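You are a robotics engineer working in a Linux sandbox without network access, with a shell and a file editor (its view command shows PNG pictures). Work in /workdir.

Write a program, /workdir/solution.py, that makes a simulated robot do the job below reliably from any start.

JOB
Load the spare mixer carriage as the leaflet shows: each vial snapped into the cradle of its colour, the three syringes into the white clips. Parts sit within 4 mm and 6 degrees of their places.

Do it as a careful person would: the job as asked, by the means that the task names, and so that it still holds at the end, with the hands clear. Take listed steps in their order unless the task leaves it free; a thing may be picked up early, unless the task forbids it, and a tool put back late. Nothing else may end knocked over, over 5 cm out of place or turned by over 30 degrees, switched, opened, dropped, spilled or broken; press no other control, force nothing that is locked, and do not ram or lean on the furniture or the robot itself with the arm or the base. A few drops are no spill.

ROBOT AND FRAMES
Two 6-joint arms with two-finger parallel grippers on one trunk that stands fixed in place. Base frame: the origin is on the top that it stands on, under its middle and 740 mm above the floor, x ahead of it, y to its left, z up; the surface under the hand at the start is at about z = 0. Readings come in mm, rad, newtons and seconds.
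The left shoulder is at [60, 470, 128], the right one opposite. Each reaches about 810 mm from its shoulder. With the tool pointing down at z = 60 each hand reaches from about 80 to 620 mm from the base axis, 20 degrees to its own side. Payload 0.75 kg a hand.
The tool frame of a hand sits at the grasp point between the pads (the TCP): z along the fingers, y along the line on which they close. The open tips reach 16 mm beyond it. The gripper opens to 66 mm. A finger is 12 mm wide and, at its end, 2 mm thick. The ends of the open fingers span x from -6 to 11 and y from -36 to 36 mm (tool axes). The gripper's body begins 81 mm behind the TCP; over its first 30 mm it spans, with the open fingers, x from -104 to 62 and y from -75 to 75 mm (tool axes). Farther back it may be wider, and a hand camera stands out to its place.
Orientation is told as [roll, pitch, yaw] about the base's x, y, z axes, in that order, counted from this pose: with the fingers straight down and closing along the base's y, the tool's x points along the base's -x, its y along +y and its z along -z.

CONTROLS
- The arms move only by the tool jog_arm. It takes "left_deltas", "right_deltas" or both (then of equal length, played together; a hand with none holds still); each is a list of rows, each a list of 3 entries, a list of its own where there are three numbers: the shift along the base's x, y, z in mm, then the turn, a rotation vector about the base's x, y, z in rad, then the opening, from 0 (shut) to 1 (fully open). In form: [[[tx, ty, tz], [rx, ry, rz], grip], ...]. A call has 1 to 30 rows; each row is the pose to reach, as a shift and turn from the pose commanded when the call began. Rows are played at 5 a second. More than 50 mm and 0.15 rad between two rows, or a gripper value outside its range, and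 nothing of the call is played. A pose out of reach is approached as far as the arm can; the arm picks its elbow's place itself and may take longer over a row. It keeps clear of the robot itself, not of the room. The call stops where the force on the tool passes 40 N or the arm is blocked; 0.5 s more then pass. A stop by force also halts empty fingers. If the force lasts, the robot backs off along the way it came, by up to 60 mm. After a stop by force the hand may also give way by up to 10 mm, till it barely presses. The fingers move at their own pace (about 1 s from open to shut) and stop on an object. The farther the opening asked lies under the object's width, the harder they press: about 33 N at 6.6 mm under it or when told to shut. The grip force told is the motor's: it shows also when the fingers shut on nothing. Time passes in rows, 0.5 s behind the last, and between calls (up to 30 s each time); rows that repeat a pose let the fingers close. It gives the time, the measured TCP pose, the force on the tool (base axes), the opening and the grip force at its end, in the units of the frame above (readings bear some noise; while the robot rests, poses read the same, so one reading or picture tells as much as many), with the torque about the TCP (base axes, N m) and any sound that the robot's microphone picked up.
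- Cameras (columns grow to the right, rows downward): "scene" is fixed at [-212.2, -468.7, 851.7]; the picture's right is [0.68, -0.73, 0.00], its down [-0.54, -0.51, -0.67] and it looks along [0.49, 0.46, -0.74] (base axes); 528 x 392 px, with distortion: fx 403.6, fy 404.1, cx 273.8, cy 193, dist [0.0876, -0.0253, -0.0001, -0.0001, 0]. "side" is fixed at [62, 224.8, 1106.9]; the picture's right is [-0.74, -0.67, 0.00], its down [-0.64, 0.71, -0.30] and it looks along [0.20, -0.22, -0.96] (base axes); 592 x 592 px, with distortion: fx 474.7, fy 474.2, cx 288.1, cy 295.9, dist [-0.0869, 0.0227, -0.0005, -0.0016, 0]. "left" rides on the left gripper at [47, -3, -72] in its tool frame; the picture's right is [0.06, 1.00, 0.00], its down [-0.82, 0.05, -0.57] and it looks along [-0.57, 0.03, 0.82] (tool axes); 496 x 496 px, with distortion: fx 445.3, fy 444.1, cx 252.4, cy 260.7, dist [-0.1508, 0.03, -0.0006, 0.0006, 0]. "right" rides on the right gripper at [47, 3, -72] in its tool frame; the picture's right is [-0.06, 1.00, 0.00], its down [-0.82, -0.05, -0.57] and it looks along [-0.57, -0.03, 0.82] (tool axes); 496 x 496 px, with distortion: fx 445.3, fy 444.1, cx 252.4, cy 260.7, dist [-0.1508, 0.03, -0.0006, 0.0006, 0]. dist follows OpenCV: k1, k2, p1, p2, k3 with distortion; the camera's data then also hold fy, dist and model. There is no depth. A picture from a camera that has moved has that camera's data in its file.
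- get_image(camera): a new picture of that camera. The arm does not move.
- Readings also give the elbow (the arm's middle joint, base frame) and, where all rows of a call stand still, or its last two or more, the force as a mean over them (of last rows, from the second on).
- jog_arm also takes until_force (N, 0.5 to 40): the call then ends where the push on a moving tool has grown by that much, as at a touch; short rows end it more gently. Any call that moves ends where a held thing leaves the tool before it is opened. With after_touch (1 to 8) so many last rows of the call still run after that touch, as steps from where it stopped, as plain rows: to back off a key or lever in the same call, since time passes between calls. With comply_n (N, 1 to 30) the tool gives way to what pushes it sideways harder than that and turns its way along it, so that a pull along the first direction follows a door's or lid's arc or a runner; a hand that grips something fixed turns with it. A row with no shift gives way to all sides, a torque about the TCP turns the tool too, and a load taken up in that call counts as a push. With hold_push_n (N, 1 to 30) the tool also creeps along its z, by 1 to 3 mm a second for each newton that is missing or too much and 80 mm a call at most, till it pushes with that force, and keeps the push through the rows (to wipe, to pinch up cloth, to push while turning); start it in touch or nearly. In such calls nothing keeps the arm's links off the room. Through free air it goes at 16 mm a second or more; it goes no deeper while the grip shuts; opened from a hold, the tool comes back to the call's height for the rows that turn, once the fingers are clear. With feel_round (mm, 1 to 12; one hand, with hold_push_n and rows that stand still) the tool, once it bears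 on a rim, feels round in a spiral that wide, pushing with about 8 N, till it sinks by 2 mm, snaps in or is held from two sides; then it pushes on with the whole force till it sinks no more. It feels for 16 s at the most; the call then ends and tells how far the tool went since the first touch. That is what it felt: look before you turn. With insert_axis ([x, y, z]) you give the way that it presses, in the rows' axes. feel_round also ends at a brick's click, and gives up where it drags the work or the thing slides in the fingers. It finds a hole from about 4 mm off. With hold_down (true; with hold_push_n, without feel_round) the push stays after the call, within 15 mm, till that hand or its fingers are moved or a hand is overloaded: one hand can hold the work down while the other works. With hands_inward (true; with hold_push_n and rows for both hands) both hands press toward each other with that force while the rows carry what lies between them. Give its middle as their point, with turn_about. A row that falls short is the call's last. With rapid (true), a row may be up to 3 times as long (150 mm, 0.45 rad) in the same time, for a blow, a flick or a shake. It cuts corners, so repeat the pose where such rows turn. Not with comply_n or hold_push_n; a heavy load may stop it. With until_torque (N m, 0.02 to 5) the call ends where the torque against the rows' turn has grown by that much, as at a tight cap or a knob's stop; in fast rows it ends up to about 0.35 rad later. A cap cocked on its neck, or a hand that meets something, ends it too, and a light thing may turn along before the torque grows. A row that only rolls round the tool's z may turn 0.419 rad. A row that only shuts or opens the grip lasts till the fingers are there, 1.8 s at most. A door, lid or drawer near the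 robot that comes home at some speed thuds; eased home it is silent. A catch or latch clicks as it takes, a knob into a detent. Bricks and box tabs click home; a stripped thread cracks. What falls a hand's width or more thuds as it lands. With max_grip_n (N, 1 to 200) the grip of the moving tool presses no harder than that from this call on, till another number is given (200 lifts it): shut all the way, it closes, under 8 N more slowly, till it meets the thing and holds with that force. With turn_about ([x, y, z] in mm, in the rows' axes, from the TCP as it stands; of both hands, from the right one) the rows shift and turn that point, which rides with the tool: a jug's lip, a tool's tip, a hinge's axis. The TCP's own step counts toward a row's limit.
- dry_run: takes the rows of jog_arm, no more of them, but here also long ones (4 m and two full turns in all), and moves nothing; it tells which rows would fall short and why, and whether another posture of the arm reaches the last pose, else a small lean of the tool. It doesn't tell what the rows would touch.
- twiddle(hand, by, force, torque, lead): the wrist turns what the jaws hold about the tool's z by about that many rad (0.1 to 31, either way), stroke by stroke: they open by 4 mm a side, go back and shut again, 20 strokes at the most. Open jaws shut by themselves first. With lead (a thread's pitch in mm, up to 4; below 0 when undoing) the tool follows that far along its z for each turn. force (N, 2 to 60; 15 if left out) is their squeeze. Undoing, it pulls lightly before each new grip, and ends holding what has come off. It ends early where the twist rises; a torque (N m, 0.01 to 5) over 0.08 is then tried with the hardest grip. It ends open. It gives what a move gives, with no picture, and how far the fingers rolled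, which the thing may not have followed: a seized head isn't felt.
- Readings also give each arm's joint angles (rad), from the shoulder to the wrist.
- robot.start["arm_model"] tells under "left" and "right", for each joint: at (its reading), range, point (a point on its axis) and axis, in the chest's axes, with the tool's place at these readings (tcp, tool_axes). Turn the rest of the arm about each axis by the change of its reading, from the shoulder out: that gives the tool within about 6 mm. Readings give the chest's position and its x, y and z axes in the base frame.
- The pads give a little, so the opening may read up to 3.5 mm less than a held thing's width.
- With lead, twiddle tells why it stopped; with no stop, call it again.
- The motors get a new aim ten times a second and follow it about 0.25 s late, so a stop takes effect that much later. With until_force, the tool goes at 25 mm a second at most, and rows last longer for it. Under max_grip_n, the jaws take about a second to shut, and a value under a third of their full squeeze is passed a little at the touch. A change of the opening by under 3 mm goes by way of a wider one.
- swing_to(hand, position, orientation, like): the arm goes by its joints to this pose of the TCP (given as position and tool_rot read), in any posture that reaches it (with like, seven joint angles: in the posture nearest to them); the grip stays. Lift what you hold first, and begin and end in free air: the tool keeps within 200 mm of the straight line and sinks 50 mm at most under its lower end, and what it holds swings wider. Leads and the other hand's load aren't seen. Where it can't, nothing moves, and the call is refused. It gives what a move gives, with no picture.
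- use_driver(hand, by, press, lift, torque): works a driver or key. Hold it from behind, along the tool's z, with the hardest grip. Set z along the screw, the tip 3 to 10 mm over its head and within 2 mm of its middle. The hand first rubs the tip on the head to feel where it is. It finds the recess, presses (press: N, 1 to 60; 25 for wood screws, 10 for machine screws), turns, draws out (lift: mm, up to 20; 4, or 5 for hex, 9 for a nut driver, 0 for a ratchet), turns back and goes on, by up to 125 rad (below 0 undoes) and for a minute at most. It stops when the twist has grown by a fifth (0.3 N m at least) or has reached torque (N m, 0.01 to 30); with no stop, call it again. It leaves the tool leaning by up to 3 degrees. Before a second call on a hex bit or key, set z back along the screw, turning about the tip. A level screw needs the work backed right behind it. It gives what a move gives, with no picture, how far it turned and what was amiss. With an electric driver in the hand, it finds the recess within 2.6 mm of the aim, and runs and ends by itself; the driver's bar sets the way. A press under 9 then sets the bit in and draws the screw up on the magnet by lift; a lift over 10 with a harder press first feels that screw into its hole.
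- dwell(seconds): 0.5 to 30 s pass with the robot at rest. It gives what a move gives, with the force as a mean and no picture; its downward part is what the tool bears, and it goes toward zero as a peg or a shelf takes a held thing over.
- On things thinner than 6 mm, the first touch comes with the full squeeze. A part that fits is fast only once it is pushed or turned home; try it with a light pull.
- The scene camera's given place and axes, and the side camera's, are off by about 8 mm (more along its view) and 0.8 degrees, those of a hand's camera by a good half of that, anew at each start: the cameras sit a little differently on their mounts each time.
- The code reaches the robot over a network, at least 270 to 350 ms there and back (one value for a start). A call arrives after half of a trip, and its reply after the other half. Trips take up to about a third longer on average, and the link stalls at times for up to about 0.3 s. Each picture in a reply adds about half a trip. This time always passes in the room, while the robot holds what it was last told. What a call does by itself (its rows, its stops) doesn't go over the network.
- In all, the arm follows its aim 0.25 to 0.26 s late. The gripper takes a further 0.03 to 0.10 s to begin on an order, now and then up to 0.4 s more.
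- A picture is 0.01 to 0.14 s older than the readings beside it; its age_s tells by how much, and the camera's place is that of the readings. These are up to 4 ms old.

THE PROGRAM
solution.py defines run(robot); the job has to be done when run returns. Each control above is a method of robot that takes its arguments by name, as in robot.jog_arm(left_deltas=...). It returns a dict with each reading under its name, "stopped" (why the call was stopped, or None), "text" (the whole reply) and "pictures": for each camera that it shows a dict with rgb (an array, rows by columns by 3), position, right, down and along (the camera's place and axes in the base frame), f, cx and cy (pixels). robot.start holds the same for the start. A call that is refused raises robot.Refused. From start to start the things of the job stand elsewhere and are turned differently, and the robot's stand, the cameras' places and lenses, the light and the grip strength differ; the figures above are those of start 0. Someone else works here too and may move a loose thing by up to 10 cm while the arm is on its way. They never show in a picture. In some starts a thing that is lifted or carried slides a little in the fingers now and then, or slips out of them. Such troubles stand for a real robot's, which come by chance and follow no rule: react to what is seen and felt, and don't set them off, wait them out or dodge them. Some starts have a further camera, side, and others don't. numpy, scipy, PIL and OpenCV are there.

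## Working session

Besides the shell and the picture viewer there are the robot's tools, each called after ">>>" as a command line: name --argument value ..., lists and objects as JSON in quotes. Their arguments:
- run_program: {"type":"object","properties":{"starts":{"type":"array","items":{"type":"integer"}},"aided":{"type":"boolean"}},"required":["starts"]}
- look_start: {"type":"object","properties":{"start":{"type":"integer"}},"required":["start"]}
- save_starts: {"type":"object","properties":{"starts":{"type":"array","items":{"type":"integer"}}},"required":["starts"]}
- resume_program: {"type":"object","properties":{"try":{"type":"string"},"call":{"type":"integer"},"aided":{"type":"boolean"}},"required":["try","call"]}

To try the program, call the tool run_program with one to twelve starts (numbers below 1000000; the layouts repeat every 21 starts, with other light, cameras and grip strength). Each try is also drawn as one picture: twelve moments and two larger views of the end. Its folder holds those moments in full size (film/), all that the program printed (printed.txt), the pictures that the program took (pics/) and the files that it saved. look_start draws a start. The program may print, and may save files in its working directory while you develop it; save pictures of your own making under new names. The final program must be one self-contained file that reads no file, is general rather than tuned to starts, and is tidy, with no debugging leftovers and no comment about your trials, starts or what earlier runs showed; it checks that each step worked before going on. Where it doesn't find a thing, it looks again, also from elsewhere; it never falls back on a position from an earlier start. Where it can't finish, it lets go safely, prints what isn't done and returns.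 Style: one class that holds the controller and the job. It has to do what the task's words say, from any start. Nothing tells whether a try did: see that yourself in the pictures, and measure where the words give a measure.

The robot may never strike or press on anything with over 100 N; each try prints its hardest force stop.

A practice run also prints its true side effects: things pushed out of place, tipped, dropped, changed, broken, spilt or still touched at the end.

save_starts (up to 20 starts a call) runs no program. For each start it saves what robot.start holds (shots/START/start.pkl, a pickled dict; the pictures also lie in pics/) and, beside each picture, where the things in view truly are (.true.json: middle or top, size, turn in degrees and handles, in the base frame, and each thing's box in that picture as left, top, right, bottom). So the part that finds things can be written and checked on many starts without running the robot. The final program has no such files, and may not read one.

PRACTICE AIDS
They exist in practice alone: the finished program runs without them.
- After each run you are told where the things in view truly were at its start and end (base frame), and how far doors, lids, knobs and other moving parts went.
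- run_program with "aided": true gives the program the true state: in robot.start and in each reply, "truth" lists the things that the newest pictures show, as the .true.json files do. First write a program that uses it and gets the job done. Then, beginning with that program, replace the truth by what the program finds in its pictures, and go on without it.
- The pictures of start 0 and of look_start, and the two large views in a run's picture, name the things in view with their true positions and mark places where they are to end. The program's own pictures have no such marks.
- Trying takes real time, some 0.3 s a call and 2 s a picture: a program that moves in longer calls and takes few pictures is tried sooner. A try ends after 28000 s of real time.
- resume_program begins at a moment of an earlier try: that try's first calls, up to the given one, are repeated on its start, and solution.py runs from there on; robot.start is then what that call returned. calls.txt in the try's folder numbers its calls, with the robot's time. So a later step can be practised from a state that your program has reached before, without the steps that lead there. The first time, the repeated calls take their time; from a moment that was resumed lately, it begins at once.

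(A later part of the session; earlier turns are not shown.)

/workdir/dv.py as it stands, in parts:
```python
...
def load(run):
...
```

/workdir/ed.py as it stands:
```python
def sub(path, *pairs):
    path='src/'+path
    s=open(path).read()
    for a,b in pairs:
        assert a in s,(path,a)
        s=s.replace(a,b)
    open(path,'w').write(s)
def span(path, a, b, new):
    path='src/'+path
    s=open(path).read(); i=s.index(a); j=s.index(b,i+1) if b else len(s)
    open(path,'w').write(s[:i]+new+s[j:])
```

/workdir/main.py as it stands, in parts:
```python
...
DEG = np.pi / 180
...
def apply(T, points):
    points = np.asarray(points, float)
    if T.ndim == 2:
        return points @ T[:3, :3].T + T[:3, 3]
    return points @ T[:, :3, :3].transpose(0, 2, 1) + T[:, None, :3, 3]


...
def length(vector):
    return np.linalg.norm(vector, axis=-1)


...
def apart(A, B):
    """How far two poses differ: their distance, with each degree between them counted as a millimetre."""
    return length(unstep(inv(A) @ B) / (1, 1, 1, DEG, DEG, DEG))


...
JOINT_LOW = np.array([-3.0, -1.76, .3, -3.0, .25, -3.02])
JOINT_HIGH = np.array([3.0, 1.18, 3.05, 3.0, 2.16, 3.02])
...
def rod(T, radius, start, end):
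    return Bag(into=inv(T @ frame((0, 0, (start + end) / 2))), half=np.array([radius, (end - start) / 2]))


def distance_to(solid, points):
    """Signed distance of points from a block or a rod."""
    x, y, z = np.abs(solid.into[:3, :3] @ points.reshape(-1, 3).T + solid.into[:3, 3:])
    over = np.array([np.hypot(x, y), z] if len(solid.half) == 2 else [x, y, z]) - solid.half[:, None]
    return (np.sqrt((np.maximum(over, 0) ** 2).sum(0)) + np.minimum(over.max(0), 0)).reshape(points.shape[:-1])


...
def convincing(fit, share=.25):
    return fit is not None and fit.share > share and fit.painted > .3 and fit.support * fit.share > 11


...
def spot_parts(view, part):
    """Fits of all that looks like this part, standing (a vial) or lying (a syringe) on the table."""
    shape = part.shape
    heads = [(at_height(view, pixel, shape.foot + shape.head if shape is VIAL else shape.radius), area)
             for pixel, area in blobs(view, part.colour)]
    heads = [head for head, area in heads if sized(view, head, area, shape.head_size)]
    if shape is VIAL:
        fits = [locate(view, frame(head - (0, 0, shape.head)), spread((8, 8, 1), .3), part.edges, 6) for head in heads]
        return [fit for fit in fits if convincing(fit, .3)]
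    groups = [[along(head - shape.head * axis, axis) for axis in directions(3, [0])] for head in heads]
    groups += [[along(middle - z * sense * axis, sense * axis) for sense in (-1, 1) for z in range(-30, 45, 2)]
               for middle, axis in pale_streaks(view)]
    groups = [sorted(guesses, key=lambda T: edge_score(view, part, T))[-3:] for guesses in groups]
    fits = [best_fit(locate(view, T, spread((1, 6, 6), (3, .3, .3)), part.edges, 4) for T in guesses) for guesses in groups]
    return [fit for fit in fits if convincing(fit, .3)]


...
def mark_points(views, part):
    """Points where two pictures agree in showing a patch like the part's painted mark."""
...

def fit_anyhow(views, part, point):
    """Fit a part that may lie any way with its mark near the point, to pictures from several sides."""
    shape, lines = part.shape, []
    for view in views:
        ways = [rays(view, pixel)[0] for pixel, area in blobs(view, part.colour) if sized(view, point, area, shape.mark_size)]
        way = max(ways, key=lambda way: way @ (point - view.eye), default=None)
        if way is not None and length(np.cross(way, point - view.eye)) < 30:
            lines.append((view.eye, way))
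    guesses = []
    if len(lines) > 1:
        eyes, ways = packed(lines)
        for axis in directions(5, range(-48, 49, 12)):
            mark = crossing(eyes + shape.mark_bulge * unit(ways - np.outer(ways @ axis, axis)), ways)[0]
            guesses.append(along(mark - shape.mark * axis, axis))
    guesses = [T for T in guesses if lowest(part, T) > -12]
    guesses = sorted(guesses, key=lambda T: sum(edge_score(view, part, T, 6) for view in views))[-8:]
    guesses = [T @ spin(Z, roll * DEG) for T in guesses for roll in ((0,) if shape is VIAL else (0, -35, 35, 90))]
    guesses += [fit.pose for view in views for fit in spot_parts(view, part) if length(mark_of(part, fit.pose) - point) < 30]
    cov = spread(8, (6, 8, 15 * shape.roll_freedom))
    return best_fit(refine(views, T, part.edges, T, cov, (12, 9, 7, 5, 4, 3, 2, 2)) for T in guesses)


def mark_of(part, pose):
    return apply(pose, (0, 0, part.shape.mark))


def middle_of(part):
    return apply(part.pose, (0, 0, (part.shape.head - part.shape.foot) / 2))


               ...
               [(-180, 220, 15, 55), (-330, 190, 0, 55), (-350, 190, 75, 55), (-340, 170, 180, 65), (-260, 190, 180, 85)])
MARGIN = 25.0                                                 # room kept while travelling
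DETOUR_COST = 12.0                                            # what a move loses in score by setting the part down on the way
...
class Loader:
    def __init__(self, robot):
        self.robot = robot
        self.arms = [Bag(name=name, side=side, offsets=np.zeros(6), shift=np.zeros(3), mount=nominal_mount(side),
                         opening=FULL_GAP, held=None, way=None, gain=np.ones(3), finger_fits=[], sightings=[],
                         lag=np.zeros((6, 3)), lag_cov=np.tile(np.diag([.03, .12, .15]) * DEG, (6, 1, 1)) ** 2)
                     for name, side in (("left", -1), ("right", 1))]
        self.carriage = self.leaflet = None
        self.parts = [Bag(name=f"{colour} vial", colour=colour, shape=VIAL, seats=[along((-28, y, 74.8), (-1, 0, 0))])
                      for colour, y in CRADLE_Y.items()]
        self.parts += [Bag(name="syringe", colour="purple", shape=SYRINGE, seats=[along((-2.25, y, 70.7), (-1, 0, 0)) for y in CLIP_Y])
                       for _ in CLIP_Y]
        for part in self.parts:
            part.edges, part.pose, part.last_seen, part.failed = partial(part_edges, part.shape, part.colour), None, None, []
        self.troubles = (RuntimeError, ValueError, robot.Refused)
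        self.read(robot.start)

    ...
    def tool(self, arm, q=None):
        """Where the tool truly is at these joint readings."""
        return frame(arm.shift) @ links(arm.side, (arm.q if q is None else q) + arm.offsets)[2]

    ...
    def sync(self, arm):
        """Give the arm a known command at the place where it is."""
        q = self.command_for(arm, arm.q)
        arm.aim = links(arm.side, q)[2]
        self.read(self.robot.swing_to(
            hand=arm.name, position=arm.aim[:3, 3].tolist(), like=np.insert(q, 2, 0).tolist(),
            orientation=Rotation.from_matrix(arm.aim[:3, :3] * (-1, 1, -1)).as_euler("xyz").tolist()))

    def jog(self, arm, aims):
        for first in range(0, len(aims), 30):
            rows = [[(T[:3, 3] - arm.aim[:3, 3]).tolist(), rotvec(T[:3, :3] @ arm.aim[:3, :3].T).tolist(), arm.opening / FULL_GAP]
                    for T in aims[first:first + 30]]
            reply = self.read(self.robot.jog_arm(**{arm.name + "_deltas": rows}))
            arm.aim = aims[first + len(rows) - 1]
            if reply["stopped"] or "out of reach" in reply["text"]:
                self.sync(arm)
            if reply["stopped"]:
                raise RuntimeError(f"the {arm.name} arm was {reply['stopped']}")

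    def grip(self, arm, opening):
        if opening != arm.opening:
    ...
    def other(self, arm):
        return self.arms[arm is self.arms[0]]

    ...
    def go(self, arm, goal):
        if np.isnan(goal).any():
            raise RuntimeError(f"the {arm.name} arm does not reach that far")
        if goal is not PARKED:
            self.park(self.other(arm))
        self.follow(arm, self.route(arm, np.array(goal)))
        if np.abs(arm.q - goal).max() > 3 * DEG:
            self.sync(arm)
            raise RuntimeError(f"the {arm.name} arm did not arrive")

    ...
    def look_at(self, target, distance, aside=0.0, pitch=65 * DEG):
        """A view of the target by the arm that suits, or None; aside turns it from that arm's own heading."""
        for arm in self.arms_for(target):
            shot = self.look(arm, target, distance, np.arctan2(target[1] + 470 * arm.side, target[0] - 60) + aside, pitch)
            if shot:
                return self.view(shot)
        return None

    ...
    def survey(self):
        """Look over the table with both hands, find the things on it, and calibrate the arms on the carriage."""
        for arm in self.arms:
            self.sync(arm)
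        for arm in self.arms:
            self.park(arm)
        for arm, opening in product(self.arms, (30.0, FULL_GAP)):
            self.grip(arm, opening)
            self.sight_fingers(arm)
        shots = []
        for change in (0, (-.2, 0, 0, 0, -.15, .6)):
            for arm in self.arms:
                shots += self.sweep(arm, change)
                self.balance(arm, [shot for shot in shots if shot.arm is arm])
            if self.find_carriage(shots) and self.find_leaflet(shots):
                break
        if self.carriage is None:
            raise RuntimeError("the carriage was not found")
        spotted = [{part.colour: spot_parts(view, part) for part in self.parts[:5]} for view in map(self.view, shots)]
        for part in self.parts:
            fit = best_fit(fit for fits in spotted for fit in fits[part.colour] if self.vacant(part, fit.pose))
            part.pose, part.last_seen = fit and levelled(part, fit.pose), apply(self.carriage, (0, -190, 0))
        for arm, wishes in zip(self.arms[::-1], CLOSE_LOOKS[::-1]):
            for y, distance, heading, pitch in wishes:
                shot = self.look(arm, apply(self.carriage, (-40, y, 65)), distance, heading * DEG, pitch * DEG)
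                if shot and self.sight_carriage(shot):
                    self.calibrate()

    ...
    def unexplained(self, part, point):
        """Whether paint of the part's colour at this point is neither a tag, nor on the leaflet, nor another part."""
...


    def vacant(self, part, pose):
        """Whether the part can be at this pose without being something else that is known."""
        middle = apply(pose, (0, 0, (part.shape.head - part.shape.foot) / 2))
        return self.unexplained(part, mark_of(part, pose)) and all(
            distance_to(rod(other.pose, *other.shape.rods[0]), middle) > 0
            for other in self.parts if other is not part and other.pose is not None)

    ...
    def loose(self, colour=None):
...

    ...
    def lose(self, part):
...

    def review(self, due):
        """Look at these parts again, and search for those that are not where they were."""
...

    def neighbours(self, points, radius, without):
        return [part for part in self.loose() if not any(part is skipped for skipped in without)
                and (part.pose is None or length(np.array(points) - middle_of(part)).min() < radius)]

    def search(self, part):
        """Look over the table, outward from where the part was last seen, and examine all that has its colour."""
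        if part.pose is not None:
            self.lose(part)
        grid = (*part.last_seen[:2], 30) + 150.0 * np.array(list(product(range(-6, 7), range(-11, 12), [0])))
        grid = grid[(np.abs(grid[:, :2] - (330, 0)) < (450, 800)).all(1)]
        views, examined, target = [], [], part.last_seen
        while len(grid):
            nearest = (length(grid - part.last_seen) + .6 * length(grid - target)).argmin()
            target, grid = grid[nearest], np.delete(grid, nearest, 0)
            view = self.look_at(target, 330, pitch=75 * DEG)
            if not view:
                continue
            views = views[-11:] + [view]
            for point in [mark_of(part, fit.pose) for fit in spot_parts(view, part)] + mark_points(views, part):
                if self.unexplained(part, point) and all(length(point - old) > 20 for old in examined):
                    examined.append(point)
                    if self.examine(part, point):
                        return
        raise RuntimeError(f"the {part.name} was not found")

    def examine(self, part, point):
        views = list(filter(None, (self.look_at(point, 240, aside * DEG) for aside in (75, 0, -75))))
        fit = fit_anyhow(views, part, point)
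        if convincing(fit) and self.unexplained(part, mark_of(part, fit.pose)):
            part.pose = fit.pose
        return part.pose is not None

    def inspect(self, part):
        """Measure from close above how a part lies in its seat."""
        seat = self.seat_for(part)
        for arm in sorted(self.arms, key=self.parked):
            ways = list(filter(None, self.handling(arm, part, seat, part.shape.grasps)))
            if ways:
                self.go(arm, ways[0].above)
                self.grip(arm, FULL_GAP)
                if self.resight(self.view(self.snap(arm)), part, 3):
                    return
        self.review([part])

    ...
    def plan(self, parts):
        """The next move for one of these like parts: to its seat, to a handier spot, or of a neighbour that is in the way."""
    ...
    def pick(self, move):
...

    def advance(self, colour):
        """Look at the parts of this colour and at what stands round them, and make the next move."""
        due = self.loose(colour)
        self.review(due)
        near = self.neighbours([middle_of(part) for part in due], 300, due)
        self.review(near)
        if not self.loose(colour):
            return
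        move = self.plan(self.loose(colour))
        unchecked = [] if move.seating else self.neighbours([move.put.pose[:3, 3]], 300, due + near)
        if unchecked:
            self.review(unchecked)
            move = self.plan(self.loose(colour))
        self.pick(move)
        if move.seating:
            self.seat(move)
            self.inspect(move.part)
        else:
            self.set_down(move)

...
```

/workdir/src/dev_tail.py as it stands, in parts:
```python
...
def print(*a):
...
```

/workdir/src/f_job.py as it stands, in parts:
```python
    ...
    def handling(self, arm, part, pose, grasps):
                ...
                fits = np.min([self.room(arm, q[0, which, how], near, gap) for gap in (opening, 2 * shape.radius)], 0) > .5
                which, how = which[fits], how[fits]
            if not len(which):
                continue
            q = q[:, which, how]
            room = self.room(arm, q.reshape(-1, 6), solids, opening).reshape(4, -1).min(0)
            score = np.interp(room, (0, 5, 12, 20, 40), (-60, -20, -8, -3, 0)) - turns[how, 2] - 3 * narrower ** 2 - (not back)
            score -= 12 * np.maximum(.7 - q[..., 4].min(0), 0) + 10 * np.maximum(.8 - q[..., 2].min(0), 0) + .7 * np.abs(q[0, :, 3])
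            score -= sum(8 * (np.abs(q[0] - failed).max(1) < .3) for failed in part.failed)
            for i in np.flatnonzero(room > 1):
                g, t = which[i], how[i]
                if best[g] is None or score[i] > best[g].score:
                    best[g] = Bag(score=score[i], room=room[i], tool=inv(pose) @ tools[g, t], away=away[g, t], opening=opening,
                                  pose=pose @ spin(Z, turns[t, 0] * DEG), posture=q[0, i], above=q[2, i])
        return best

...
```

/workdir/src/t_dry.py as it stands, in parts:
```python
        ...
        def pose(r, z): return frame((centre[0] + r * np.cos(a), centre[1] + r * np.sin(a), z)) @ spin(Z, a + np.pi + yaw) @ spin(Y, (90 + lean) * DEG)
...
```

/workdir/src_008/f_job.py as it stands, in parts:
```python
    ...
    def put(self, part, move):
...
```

```bash
cd /workdir; cat src/dev_tail.py src/t_job.py; cat ev.sh; cat z12.py; cat dv.py; cat zs.py; cat so.py
```

```text
import pickle, time, traceback
np.set_printoptions(suppress=True, linewidth=200, precision=2)
D6 = np.array([1, 1, 1, 1 / DEG, 1 / DEG, 1 / DEG])
LOG = open('log.txt', 'w')
say = print
def print(*a):
    say(*a, file=LOG, flush=True)
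    if str(a[0]).startswith(('Trouble', 'Not done', 'The carr')): say(str(a[0])[:110])
FITS = []
_convincing = convincing
def convincing(fit, share=.25):
    FITS.append(fit); return _convincing(fit, share)
def ft(f): return 'nofit' if f is None else 'sh %.2f pt %.2f su %d' % (f.share, f.painted, f.support)
class Dev(Loader):
    def __init__(self, robot):
        self.shots = []; self.moves = []; self.calls = 0; self.t0 = time.time(); self.foot = None
        super().__init__(robot)
    def read(self, reply):
        self.reply = reply; self.calls += 1
        return super().read(reply)
    def snap(self, arm):
        s = super().snap(arm); s.id = len(self.shots); self.calls += 1
        self.shots.append(dict(arm=arm.name, q=s.q, gap=s.gap, picture={k: v for k, v in s.picture.items() if k != 'rgb'}, call=self.calls - 1, hold=getattr(arm, 'hold', None), held=arm.held and arm.held.colour,
                               parts=[(p.colour, p.pose) for p in self.parts], fits=[]))
        print('  shot', s.id, 'call', self.calls - 1, arm.name, self.tool(arm)[:3, 3].round(), 'gap', s.gap)
        return s
    def follow(self, arm, path, pace=30.0, free=True):
        q0 = arm.q
        try: super().follow(arm, path, pace, free)
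        finally:
            g = np.atleast_2d(path)[-1]; r = self.reply
            self.moves.append((arm.name, q0, g, arm.q, free))
            print('   ', self.calls - 1, arm.name, 'to', self.tool(arm, g)[:3, 3].round(), 'err', (self.tool(arm)[:3, 3] - self.tool(arm, g)[:3, 3]).round(1), 'F', r.get(arm.name + '_wrist_force'), 'gap', arm.gap, 't', r.get('clock'))
    def calibrate(self):
        super().calibrate()
        print('  cal', unstep(self.carriage) * D6, *[f'\n      {a.name} n={len(a.sightings)}+{len(a.finger_fits)} {a.offsets / DEG} {a.shift} {unstep(inv(nominal_mount(a.side)) @ a.mount) * D6}' for a in self.arms])
    def set_leaflet(self, foot):
        self.foot = foot; super().set_leaflet(foot); print('  leaflet', unstep(foot) * D6)
    def save(self):
        keep = ('offsets', 'shift', 'mount', 'gain', 'lag', 'lag_cov', 'sightings', 'finger_fits')
        pickle.dump(dict(shots=self.shots, moves=self.moves, carriage=self.carriage, foot=self.foot, arms=[{k: getattr(a, k) for k in keep} for a in self.arms]), open('log.pkl', 'wb'))
        print('real s', time.time() - self.t0, 'cpu', time.process_time())
    def note(self, part, ok, n=1):
        if FITS and FITS[-1]:
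            for s in self.shots[-n:]: s['fits'].append((part.colour, FITS[-1].pose, ok))
    def resight(self, view, part, shift):
        old = part.pose
        ok = super().resight(view, part, shift); self.note(part, ok); seat = self.seat_for(part)
        print('  resight', part.name, ok, ft(FITS[-1]), 'moved', (unstep(inv(old) @ part.pose) * D6).round(1), *(('SEAT', (unstep(inv(seat) @ part.pose) * D6).round(1), round(self.seat_error(part, seat), 1)) if self.seat_error(part, seat) < 30 else ()))
        return ok
    def measure_hold(self, arm):
        old = arm.hold
        r = super().measure_hold(arm); self.note(arm.held, r); seat = self.seat_for(arm.held)
        print('  hold', r, ft(FITS[-1]), (unstep(inv(old) @ arm.hold) * D6).round(1), 'SLID' * int(apart(old, arm.hold) > 4), 'seat %.1f' % self.seat_error(arm.held, seat))
        return r
    def press(self, arm, goal, force):
        super().press(arm, goal, force)
        print('  press', force, (self.tool(arm) - goal)[:3, 3].round(1))
    def draw_out(self, arm):
        a = self.tool(arm); super().draw_out(arm)
        if apart(a, self.tool(arm)) > 1: print('  DRAWN', (self.tool(arm) - a)[:3, 3].round())
    def search(self, part):
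        print('SEARCH', part.name); super().search(part); print('FOUND', part.name, middle_of(part).round(), part.pose[:3, 2], 'roll', part.pose[2, 1].round(2))
    def examine(self, part, point):
        r = super().examine(part, point); self.note(part, r, 3); print('  EXAMINE', point.round(), r, ft(FITS[-1])); return r
    def pick(self, m):
        print('PICK', m.part.name, middle_of(m.part).round(), m.arm.name, 'seat' if m.seating else m.put.pose[:2, 3].round(), m.grasp.z, m.grasp.lean, m.grasp.roll, 'open', m.take.opening, 'room %.0f %.0f score %.0f' % (m.take.room, m.put.room, m.score), 'call', self.calls - 1, 'shot', len(self.shots))
        super().pick(m)
    def attempt(self, action, *arguments):
        def traced(*a):
            try: action(*a)
            except RuntimeError: print('  at call', self.calls - 1, 'shot', len(self.shots), [self.tool(a)[:3, 3].round() for a in self.arms if not self.parked(a)]); raise
            except Exception: say(traceback.format_exc()[-500:]); print(traceback.format_exc()); raise
        return super().attempt(traced, *arguments)
    def jog(self, arm, aims):
        if time.time() - self.t0 > 3000: raise KeyboardInterrupt
        try: super().jog(arm, aims)
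        finally:
            if length(self.reply.get(arm.name + '_wrist_force', [0])) > 18: print('   FORCE', self.calls - 1, self.reply[arm.name + '_wrist_force'])
            for line in self.reply.get('text', '').splitlines():
                if any(w in line.lower() for w in ('click', 'thud', 'sound', 'heard', 'snap', 'stopped', 'left the', 'out of reach')): print('   TEXT', line[:260])
def run(robot):
    d = Dev(robot)
    try: d.work()
    except BaseException: say(traceback.format_exc()[-600:]); print(traceback.format_exc())
    d.save()
grep -hE "^(PICK|Trouble|SEARCH|FOUND|Not|Trace)|EXAMINE|DRAWN|SLID|False|FORCE|TEXT|at call" runs/$1/log.txt | tr -s ' ' | cut -c1-${2:-130}
from zs import *
import main,time,resource
lc=main.locate_closely; last=[]
bf=main.best_fit
def bf2(f):
    r=bf(f); last[:]=[r]; return r
main.best_fit=bf2
for run in sys.argv[1:]:
    l,shots=replay(run); out=[]; sc=l.sight_carriage; t=time.time()
    def s2(s):
        r=sc(s)
        if last[0]: out.append('%d:%d/%d%s'%(s.id,100*last[0].share,last[0].support,'' if r else '!'))
        return r
    l.sight_carriage=s2; l.find_carriage(shots); l.find_leaflet(shots); t1=time.time()
    print(run,*out); print('   ',(unstep(l.carriage)*D6).round(1)[[0,1,5]],*[(a.offsets/DEG).round(1) for a in l.arms])
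    car,TR=truth(int(run.split('start')[1])); G=l.carriage@inv(car); T=[G@P for c,P in TR if c=='purple']; good=[[],[],[]]; bad=[]
    for s in shots:
        for f in spot_parts(l.view(s),l.parts[4]):
            e=[apart(f.pose,P) for P in T]; x='%d:%d/%d'%(s.id,100*f.share,f.support)
            if min(e)<10: good[np.argmin(e)].append(x)
            elif l.unexplained(l.parts[4],mark_of(l.parts[4],f.pose)): bad.append(x+'(%d)'%min(e))
    print('    syr',*[','.join(g) for g in good],'BAD',*bad,'t %.0f %.0f'%(t1-t,time.time()-t1),resource.getrusage(0).ru_maxrss//1024)
import cv2,numpy as np
from main import *
def draw(view,items,s=2,label=''):
    im=cv2.resize(np.clip(view.rgb,0,255).astype('u1')[:,:,::-1],None,fx=s,fy=s,interpolation=cv2.INTER_CUBIC if s>1 else cv2.INTER_AREA).copy()
    for T,edges,col in items:
        P,C,uv,n=visible_edges(view,T,edges)
        for u in uv:
            c=tuple(((u+.5)*s-.5).round().astype(int).tolist()); cv2.circle(im,c,1 if s>1.2 else 0,col,-1)
    cv2.putText(im,label,(4,14),0,.45,(0,0,255),1)
    return im
def mont(ims,n,path='v/a.png'):
    ims=list(ims)
    while len(ims)%n: ims.append(ims[0]*0)
    cv2.imwrite(path,np.vstack([np.hstack(ims[i:i+n]) for i in range(0,len(ims),n)]))
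np.set_printoptions(suppress=True,linewidth=200,precision=2)
D6=np.array([1,1,1,1/DEG,1/DEG,1/DEG])
import pickle,glob,json
from functools import partial
def load(run):
    d=pickle.load(open(glob.glob(f'runs/{run}/log.pkl')[0],'rb'))
    l=Loader(Bag(start={},Refused=KeyError)); l.carriage=d['carriage']
    if d.get('foot') is not None: l.set_leaflet(d['foot'])
    fs=sorted((f for f in glob.glob(f'runs/{run}/pics/*t.png') if '/000_' not in f),key=lambda f:int(f.split('/')[-1].split('_')[0]))
    class Lazy(dict):
        def __missing__(s,k): return cv2.imread(s['file'])[:,:,::-1]
    for s,f in zip(d['shots'],fs[-len(d['shots']):]): s['picture']=Lazy(s['picture'],file=f)
    for a,k in zip(l.arms,d['arms']):
        a.__dict__.update(k); a.q=PARKED; a.gap=66
    A={a.name:a for a in l.arms}
    return l,[Bag(**{**s,'arm':A[s['arm']],'id':i}) for i,s in enumerate(d['shots'])],d
def truth(k):
    d={}
    for f in glob.glob(f'shots/{k%21}/pics/*.true.json'):
        for t in json.load(open(f))['things']: d[(t['name'],tuple(t.get('centre',[])))]=t
    out=[]; car=None
    for (n,c),t in sorted(d.items()):
        if 'vial' in n: out.append((n.split('-')[0],frame((c[0],c[1],45))))
        elif 'syringe' in n:
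            a=(t['yaw']+90)*DEG; ax=-np.array([np.cos(a),np.sin(a),0]); out.append(('purple',along(np.r_[c[:2],8.5]-29.5*ax,ax)))
        elif 'cradle' in n: car=frame((c[0],c[1]-CRADLE_Y[n.split()[0]]-(27 if 'left' in n else -27),0))
    return car,out
# replay the sweep calibration of a run from its pictures
from dv import *
import sys
def replay(run):
    fs=sorted((f for f in glob.glob(f'runs/{run}/pics/*t.png') if '/000_' not in f),key=lambda f:int(f.split('/')[-1].split('_')[0]))[:20]
    pics=[dict(json.load(open(f[:-3]+'json')),rgb=cv2.imread(f)[:,:,::-1]) for f in fs]
    l=Loader(Bag(start={},Refused=KeyError))
    gaps=[float(x.split()[-1]) for x in open(f'runs/{run}/log.txt') if x.startswith('  shot')]
    for i in range(4):
        a=l.arms[i//2]; a.q=PARKED; a.gap=gaps[i]; l.snap=lambda arm: Bag(picture=pics[i]); l.sight_fingers(a)
    shots=[Bag(arm=l.arms[i//8],q=np.array(SWEEP[i%8]),gap=66,picture=pics[4+i],id=i+4) for i in range(16)]
    for a in l.arms: l.balance(a,[s for s in shots if s.arm is a])
    return l,shots
if __name__=='__main__':
  for run in sys.argv[1:]:
    l,shots=replay(run); print(run,[len(a.finger_fits) for a in l.arms])
    for s in shots:
        v=l.view(s); g=guess_carriage(v)
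        if g is not None:
            f=locate(v,g,spread(8,3),carriage_edges,30)
            print(s.id,(unstep(g)*D6).round(),(unstep(f.pose)*D6).round(1),'%.2f %.2f %d'%(f.share,f.painted,f.support))
# so.py RUN ncols scale ids : shots with overlay of the fits made in them
import sys
from dv import *
l,S,d=load(sys.argv[1]); n=int(sys.argv[2]); sc=float(sys.argv[3]); ids=[]
for a in sys.argv[4:]:
    if '-' in a: x,y=a.split('-'); ids+=range(int(x),min(len(S),int(y or 9999)+1))
    else: ids.append(int(a))
mont([draw(l.view(S[i]),[(P,partial(part_edges,SYRINGE if c=='purple' else VIAL,c),(255,0,255) if ok else (0,0,255)) for c,P,ok in S[i].fits],sc,str(i)) for i in ids],n)
```

```bash
cd /workdir; ./ev.sh 013_start14 150 | head -70; grep -n -B12 -A3 "row 1 steps" runs/013_start14/log.txt | tr -s ' ' | cut -c1-220 | head -60
```

```text
SEARCH syringe
 at call 216 shot 99 [array([ -7., -651., 266.])]
Trouble: the syringe was not found
SEARCH syringe
 at call 365 shot 168 [array([ -6., -651., 267.])]
Trouble: the syringe was not found
SEARCH syringe
 at call 514 shot 237 [array([ -6., -651., 266.])]
Trouble: the syringe was not found
SEARCH syringe
 EXAMINE [ 241. -300. 19.] False sh 0.52 pt 0.66 su 504
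 at call 669 shot 309 [array([ -6., -651., 267.])]
Trouble: the syringe was not found
SEARCH syringe
 at call 818 shot 378 [array([ -7., -650., 266.])]
Trouble: the syringe was not found
SEARCH syringe
 at call 967 shot 447 [array([ -6., -649., 267.])]
Trouble: the syringe was not found
SEARCH syringe
 EXAMINE [ 414. -300. 16.] False sh 0.49 pt 0.52 su 563
Traceback (most recent call last):
Trouble: row 1 steps farther than a row can; nothing moved
SEARCH syringe
 at call 1190 shot 550 [array([ -6., -650., 268.])]
Trouble: the syringe was not found
SEARCH syringe
 at call 1339 shot 619 [array([ -7., -651., 266.])]
Trouble: the syringe was not found
SEARCH syringe
 at call 1387 shot 641 [array([529., -55., 167.])]
Trouble: the right arm did not arrive
 at call 1387 shot 641 [array([529., -55., 167.])]
Trouble: giving up
Not done, not in place: green vial, yellow vial, red vial, blue vial, syringe, syringe, syringe.
1111- ~~~~~~~~^^^^^^^^^^^^^^^^^^^^^^^^^^^^^^^^^^^^^^^^^^^^^^^^^^^^^^^^^^
1112- File "solution.py", line 1615, in jog
1113- try: super().jog(arm, aims)
1114- ~~~~~~~~~~~^^^^^^^^^^^
1115- File "solution.py", line 814, in jog
1116- reply = self.read(self.robot.jog_arm(**{arm.name + "_deltas": rows}))
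1117- ~~~~~~~~~~~~~~~~~~^^^^^^^^^^^^^^^^^^^^^^^^^^^^^^^^
1120- ~~~~~~~~~~~~^^
1123:Refused: row 1 steps farther than a row can; nothing moved
1124-
1125:Trouble: row 1 steps farther than a row can; nothing moved
1126- 1043 left to [389. 483. 201.] err [ 1.4 -0.7 0.2] F [1.7, -0.1, 0.4] gap 66.0 t 2629.2
1127- shot 481 call 1044 left [391. 482. 201.] gap 66.0
1128- resight green vial True sh 0.55 pt 0.69 su 172 moved [-0.3 0.1 -0.7 -0.1 0.4 -0. ]
```

```bash
cd /workdir; grep -n -B8 -A2 "did not arrive" runs/013_start14/log.txt | tr -s ' ' | cut -c1-260; echo; grep -n -B12 -A6 "does not reach" runs/013_start7/log.txt | tr -s ' ' | cut -c1-200
```

```text
1469- 1380 right to [ 348. -288. 267.] err [-1.6 -2.4 1.1] F [-2.8, -1.7, -1.0] gap 66.0 t 3446.6
1470- shot 638 call 1381 right [ 346. -290. 269.] gap 66.0
1471- 1382 right to [ 463. -308. 252.] err [-0.3 -0.5 0.9] F [-2.8, -3.2, -2.4] gap 66.0 t 3450.6
1472- shot 639 call 1383 right [ 463. -308. 253.] gap 66.0
1473- 1384 right to [ 553. -192. 202.] err [-0.3 3. -1.2] F [1.4, 0.8, 0.9] gap 66.0 t 3454.7
1474- shot 640 call 1385 right [ 553. -189. 201.] gap 66.0
1475- 1386 right to [529. -56. 169.] err [-1.1 0.5 5. ] F [-3.2, -3.5, -0.8] gap 66.0 t 3458.3
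1476- at call 1387 shot 641 [array([529., -55., 167.])]
1477:Trouble: the right arm did not arrive
1478- at call 1387 shot 641 [array([529., -55., 167.])]
1479-Trouble: giving up

299- resight syringe True sh 0.59 pt 0.84 su 237 moved [ 1.3 0.1 -0.1 -0. 0.1 -0.2]
300- 253 right to [ 216. -428. 155.] err [0.3 0.2 1. ] F [-0.4, 0.2, -0.4] gap 66.0 t 659.4
301- shot 77 call 254 right [ 216. -427. 156.] gap 66.0
302- resight syringe True sh 0.60 pt 0.79 su 238 moved [ 1.3 0.2 0.1 0. -0.2 0.4]
303-PICK syringe [ 283. -408. 8.] right seat 28 0 0 open 40.0 room 26 52 score -7 call 254 shot 78
304- 257 right to [ 277. -409. 87.] err [-1.2 0.1 -2.4] F [1.1, -0.1, -1.0] gap 40.0 t 670.9
305- shot 78 call 258 right [ 276. -409. 85.] gap 40.0
306- resight syringe True sh 0.62 pt 0.67 su 169 moved [-0.1 0. 0.1 0.2 0.2 -0.6]
307- 259 right to [ 277. -409. 49.] err [-0.7 -0. -0.4] F [-0.4, -0.1, -0.4] gap 40.0 t 674.5
308- shot 79 call 260 right [ 276. -409. 48.] gap 40.0
309- resight syringe True sh 0.59 pt 0.65 su 166 moved [ 0.2 0.4 -0. 0. -0.4 -1.4]
310- at call 260 shot 80 [array([ 276., -409., 48.])]
311:Trouble: the right arm does not reach that far
312- 262 right to [ 277. -409. 87.] err [ 0.6 -0.6 -0.7] F [1.1, -0.1, -1.1] gap 40.0 t 680.4
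313- 265 right to [ 212. -326. 155.] err [ 0.5 -0.8 0.3] F [-0.4, -0.9, -0.2] gap 65.7 t 691.3
314- shot 80 call 266 right [ 212. -327. 156.] gap 65.7
315- resight syringe True sh 0.59 pt 0.83 su 238 moved [ 1.2 -0.5 0.2 -0.1 0.2 0.2]
316- 267 right to [ 216. -428. 155.] err [ 0.2 -0.4 0.8] F [0.0, -0.1, 0.9] gap 65.7 t 695.3
317- shot 81 call 268 right [ 216. -428. 156.] gap 65.7
```

```bash
cd /workdir; sed -n 1075,1100p runs/013_start14/log.txt | tr -s ' ' | cut -c1-160; cat > z13.py <<'E'
from dv import *
d=pickle.load(open('runs/013_start14/log.pkl','rb'))
M=d['moves']
for i,m in enumerate(M):
    if np.abs(m[2]-m[3]).max()>2.5*DEG: print(i,M[i-1][0],M[i-1][1:4],'\n   ',m)
l,S,d=load('013_start7')
a=l.arms[1]
for s in (78,79): print(S[s].q, S[s].q+a.offsets)
print(JOINT_LOW,JOINT_HIGH)
E
python3 z13.py; sed -n 1386,1390p runs/013_start14/calls.txt | cut -c1-400
```

```text
 shot 477 call 1034 left [195. 489. 264.] gap 66.0
 1035 left to [ 79. 441. 249.] err [0.1 0.6 1.4] F [-1.0, 0.4, -0.1] gap 66.0 t 2607.2
 shot 478 call 1036 left [ 79. 441. 250.] gap 66.0
 1037 left to [-29. 254. 263.] err [-0.4 -0.5 1.4] F [0.6, 1.6, -0.9] gap 66.0 t 2611.6
 shot 479 call 1038 left [-29. 253. 265.] gap 66.0
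 1039 left to [ -9. 177. 228.] err [ 0.3 -2.3 2. ] F [-0.7, -1.5, 0.9] gap 66.0 t 2615.0
 shot 480 call 1040 left [ -9. 175. 230.] gap 66.0
 1042 left to [ 53. -8. 228.] err [-14.1 267.4 422.9] F [0.3, -0.6, 1.2] gap 66.0 t 2621.6
Traceback (most recent call last):
 File "solution.py", line 1609, in traced
 try: action(*a)
 ~~~~~~^^^^
 File "solution.py", line 1481, in advance
 self.review(near)
 ~~~~~~~~~~~^^^^^^
 File "solution.py", line 1168, in review
 self.search(part)
 ~~~~~~~~~~~^^^^^^
 File "solution.py", line 1601, in search
 print('SEARCH', part.name); super().search(part); print('FOUND', part.name, middle_of(part).round(), part.pose[:3, 2], 'roll', part.pose[2, 1].round(2))
 ~~~~~~~~~~~~~~^^^^^^
 File "solution.py", line 1187, in search
 view = self.look_at(target, 330, pitch=75 * DEG)
 File "solution.py", line 993, in look_at
 shot = self.look(arm, target, distance, np.arctan2(target[1] + 470 * arm.side, target[0] - 60) + aside, pitch)
 File "solution.py", line 984, in look
56 left (array([-0.36, -0.4 ,  1.6 ,  0.  ,  1.9 , -0.  ]), array([ 0.47,  0.3 ,  1.4 , -0.02,  1.08,  0.28]), array([ 0.47,  0.3 ,  1.39, -0.03,  1.08,  0.28])) 
    ('left', array([ 0.47,  0.3 ,  1.39, -0.03,  1.08,  0.28]), array([ 0.15,  0.77,  0.35,  0.06,  1.99, -0.06]), array([ 0.15,  0.8 ,  0.3 ,  0.06,  2.02, -0.06]), True)
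224 right (array([-0.25,  0.01,  1.46,  0.03,  1.97, -0.04]), array([-0.41, -0.46,  1.92,  0.06,  1.98,  0.07]), array([-0.41, -0.47,  1.92,  0.07,  1.98,  0.07])) 
    ('right', array([-0.41, -0.47,  1.92,  0.07,  1.98,  0.07]), array([-0.28, -1.11,  2.21, -0.18,  1.98, -1.73]), array([-0.33, -1.11,  2.21, -0.17,  1.98, -1.77]), True)
521 left (array([ 1.91, -0.19,  1.69,  0.1 ,  1.96,  0.13]), array([ 1.78, -0.2 ,  1.78,  0.06,  1.53, -0.01]), array([ 1.78, -0.2 ,  1.77,  0.06,  1.54, -0.01])) 
    ('left', array([ 1.78, -0.2 ,  1.77,  0.06,  1.54, -0.01]), array([ 1.56,  0.44,  0.94,  0.05,  1.74, -0.75]), array([ 1.83, -0.63,  1.1 , -0.15,  1.17, -0.39]), True)
695 right (array([ 0.38,  0.42,  0.9 , -0.  ,  1.94, -0.2 ]), array([ 0.51,  0.72,  0.56,  0.02,  1.64, -0.07]), array([ 0.51,  0.73,  0.55,  0.02,  1.64, -0.08])) 
    ('right', array([ 0.51,  0.73,  0.55,  0.02,  1.64, -0.08]), array([ 0.74,  0.89,  0.38, -0.05,  1.48,  0.15]), array([ 0.74,  0.92,  0.31, -0.05,  1.52,  0.15]), True)
[ 0.3  -0.31  2.39 -0.05  1.05 -2.95] [ 0.27 -0.31  2.4  -0.    1.07 -2.96]
[ 0.28 -0.23  2.47 -0.04  0.88 -2.96] [ 0.26 -0.23  2.47  0.01  0.9  -2.97]
[-3.   -1.76  0.3  -3.    0.25 -3.02] [3.   1.18 3.05 3.   2.16 3.02]
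1386 3458.3 s jog_arm
1387 3459.6 s swing_to
1388 3466.0 s jog_arm
```

```bash
cd /workdir; sed -n 1039,1045p runs/013_start14/calls.txt | cut -c1-400; grep -c swing runs/013*/calls.txt; ls runs/013_start14 | head; ls runs/013_start14/pics | sed -n 1,6p
```

```text
1039 2615.0 s jog_arm
1040 2615.5 s get_image
1041 2620.3 s jog_arm
1042 2621.6 s swing_to
1043 2629.2 s jog_arm
1044 2629.7 s get_image
1045 2633.1 s jog_arm
runs/013_start10/calls.txt:2
runs/013_start11/calls.txt:2
runs/013_start14/calls.txt:4
runs/013_start15/calls.txt:2
runs/013_start16/calls.txt:2
runs/013_start17/calls.txt:2
runs/013_start25/calls.txt:2
runs/013_start7/calls.txt:3
calls.txt
film
film.png
log.pkl
log.txt
pics
printed.txt
solution.py
000_left.json
000_left.png
000_right.json
000_right.png
000_scene.json
000_scene.png
```

>>> look_start --start 14

```text
clock: 0.0
left_position: [298.6, 189.6, 279.6]
left_tool_rot: [0.014, 0.012, -0.005]
left_wrist_force: [-0.3, 0.3, -0.3]
left_ft_torque: [-0.03, 0.01, 0.01]
left_finger_gap: 65.9
left_gripper_force: 0.1
left_joint angles: [0.866, 0.059, 0.0, 1.326, 0.0, 1.777, 0.859]
left_elbow: [108.1, 410.3, 425.6]
right_position: [281.0, -58.8, 264.4]
right_tool_rot: [-0.018, 0.01, 0.009]
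right_wrist_force: [1.2, 1.0, 0.6]
right_ft_torque: [-0.01, -0.04, -0.01]
right_finger_gap: 66.1
right_gripper_force: 0.0
right_joint angles: [1.077, 0.459, 0.0, 0.796, 0.002, 1.908, 1.068]
right_elbow: [147.4, -304.1, 371.3]
chest position: [-0.1, -0.0, 128.1]
chest axes: [[1.0, -0.0002, 0.0], [0.0002, 1.0, 0.0], [0.0, 0.0, 1.0]]
pictures: runs/014_start14/pics/000_scene.png, runs/014_start14/pics/000_right.png, runs/014_start14/pics/000_left.png, runs/014_start14/pics/000_side.png
```

View /workdir/runs/014_start14/pics/000_side.png

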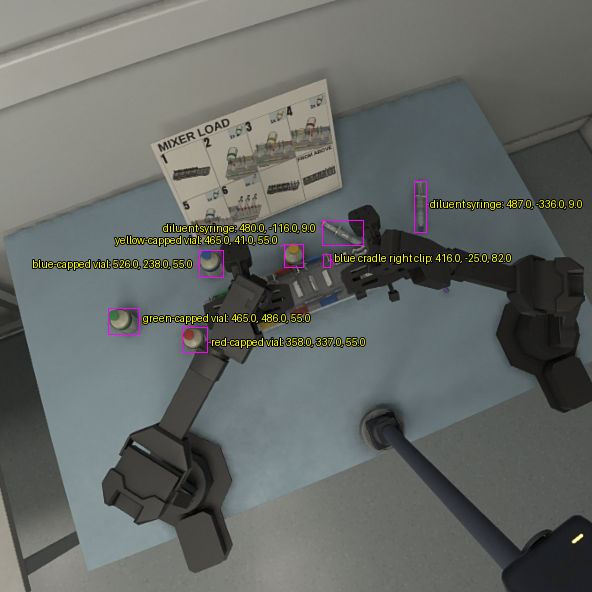

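```bash
cd /workdir; cat ed.py; cp -r src src_014; cat > e1.py <<'E'
from ed import *
sub('e_class.py',
('''                self.sync(arm)
            if reply["stopped"]:
                raise RuntimeError(f"the {arm.name} arm was {reply['stopped']}")
''','''                self.sync(arm)
                if reply["stopped"]:
                    raise RuntimeError(f"the {arm.name} arm was {reply['stopped']}")
                return
'''),
('''        if np.abs(arm.q - goal).max() > 3 * DEG:
            self.sync''','''        if apart(self.tool(arm), self.tool(arm, goal)) > MARGIN:
            self.sync'''),
('''            part.edges, part.pose, part.last_seen, part.failed = partial(part_edges, part.shape, part.colour), None, None, []
''','''            part.edges = partial(part_edges, part.shape, part.colour)
            part.pose, part.last_seen, part.failed, part.vain_searches = None, None, [], 0
'''),
('''        spotted = [{part.colour: spot_parts(view, part) for part in self.parts[:5]} for view in map(self.view, shots)]
''','''        kinds = {part.colour: part for part in self.parts}
        spotted = [{colour: spot_parts(view, part) for colour, part in kinds.items()} for view in map(self.view, shots)]
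'''),
('''> 0


    def vacant''','''> 0

    def vacant'''),
('''        middle = apply(pose, (0, 0, (part.shape.head - part.shape.foot) / 2))
        return self.unexplained(part, mark_of(part, pose)) and all(
            distance_to(rod(other.pose, *other.shape.rods[0]), middle) > 0
''','''        return self.unexplained(part, mark_of(part, pose)) and all(
            distance_to(rod(other.pose, *other.shape.rods[0]), middle_of(part, pose)) > 0
'''))
sub('d_find.py',
('''def middle_of(part):
    return apply(part.pose, (0, 0,''','''def middle_of(part, pose=None):
    return apply(part.pose if pose is None else pose, (0, 0,'''),
('''for guesses in groups]
    return [fit for fit in fits if convincing(fit, .3)]''','''for guesses in groups]
    return [fit for fit in fits if convincing(fit, .3) and fit.support > 75]'''),
('''def fit_anyhow(views, part, point):
    """Fit a part that may lie any way with its mark near the point, to pictures from several sides."""''',
'''def fit_anyhow(views, part, point, hints):
    """Fit a part that may lie any way with its mark near the point, to pictures from several sides; hints are poses to try."""'''),
('''    guesses += [fit.pose for view in views for fit''','''    guesses += hints + [fit.pose for view in views for fit'''))
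span('f_job.py','    def neighbours(','    def inspect(','''    def neighbours(self, points, radius, without):
        """The loose parts that are near these points, or may be."""
        return [part for part in self.loose() if not any(part is skipped for skipped in without)
                and (not part.vain_searches if part.pose is None else any(length(point - middle_of(part)) < radius for point in points))]

    def search(self, part):
        """Look over the table, outward from where the part was last seen, and examine all that resembles it."""
        if part.pose is not None:
            self.lose(part)
        if part.vain_searches == len(SEARCH_LOOKS):
            raise RuntimeError(f"the {part.name} was not found")
        grid = (*part.last_seen[:2], 30) + 150.0 * np.array(list(product(range(-6, 7), range(-11, 12), [0])))
        grid = grid[(np.abs(grid[:, :2] - (360, 0)) < (420, 780)).all(1)]
        views, examined, target = [], [], part.last_seen
        while len(grid):
            nearest = (length(grid - part.last_seen) + .6 * length(grid - target)).argmin()
            target, grid = grid[nearest], np.delete(grid, nearest, 0)
            view = self.look_at(target, *SEARCH_LOOKS[part.vain_searches])
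            if not view:
                continue
            views = views[-11:] + [view]
            leads = [(mark_of(part, fit.pose), [fit.pose]) for fit in spot_parts(view, part) if self.vacant(part, fit.pose)]
            for point, hints in leads + [(point, []) for point in mark_points(views, part) if self.unexplained(part, point)]:
                if all(length(point - old) > 20 for old in examined):
                    examined.append(point)
                    if self.examine(part, point, hints):
                        return
        part.vain_searches += 1

    def examine(self, part, point, hints):
        """Look from three sides at what may be the part, with its mark at this point. Tells whether it is."""
        target = middle_of(part, hints[0]) if hints else point
        views = list(filter(None, (self.look_at(target, 240, aside * DEG) for aside in (75, 0, -75))))
        fit = fit_anyhow(views, part, point, hints)
        if convincing(fit) and self.vacant(part, fit.pose):
            part.pose, part.vain_searches = fit.pose, 0
        return part.pose is not None

''')
span('f_job.py','    def advance(','        self.pick(move)','''    def advance(self, colour):
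        """Look at the parts of this colour and at what stands round them, and make the next move."""
        def found():
            return [part for part in self.loose(colour) if part.pose is not None]

        due = [part for part in self.loose(colour) if not part.vain_searches] or self.loose(colour)[:1]
        self.review(due)
        near = self.neighbours([middle_of(part) for part in found()], 300, due)
        self.review(near)
        if not found():
            return
        move = self.plan(found())
        unchecked = [] if move.seating else self.neighbours([move.put.pose[:3, 3]], 300, due + near)
        if unchecked:
            self.review(unchecked)
            move = self.plan(found())
''')
sub('e_class.py',('MARGIN = 25.0','''# For each search for a part: from how far to look, how far from aside and how steeply.
SEARCH_LOOKS = [(330, 0.0, 75 * DEG), (300, 80 * DEG, 65 * DEG), (300, -80 * DEG, 65 * DEG)]
MARGIN = 25.0'''))
E
python3 e1.py; tail -c 300 src/e_class.py | cat -A | tail -4; ./mk.sh t_job.py; grep -n -B3 "keeping track" main.py; grep -c "not where it was" runs/01*/log.txt | grep -v ":0"
```

```text
def sub(path, *pairs):
    path='src/'+path
    s=open(path).read()
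    for a,b in pairs:
        assert a in s,(path,a)
        s=s.replace(a,b)
    open(path,'w').write(s)
def span(path, a, b, new):
    path='src/'+path
    s=open(path).read(); i=s.index(a); j=s.index(b,i+1) if b else len(s)
    open(path,'w').write(s[:i]+new+s[j:])
        return self.unexplained(part, mark_of(part, pose)) and all($
            distance_to(rod(other.pose, *other.shape.rods[0]), middle_of(part, pose)) > 0$
            for other in self.parts if other is not part and other.pose is not None)$
$
1154-            distance_to(rod(other.pose, *other.shape.rods[0]), middle_of(part, pose)) > 0
1155-            for other in self.parts if other is not part and other.pose is not None)
1156-
1157:    # ------------------------------------------------------------ keeping track of the parts
runs/011_start3/log.txt:2
```

```bash
cd /workdir; cat > e1.py <<'E'
from ed import *
sub('f_job.py',
('''            score -= sum(8 * (np.abs''','''            score -= 25 * np.maximum(np.abs(q[0, :, 5]) - 2.8, 0)
            score -= sum(8 * (np.abs'''))
E
python3 e1.py; ./mk.sh t_job.py; free -m
```

```text
               total        used        free      shared  buff/cache   available
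Mem:            3984         375        3494          13         340        3609
Swap:              0           0           0
```

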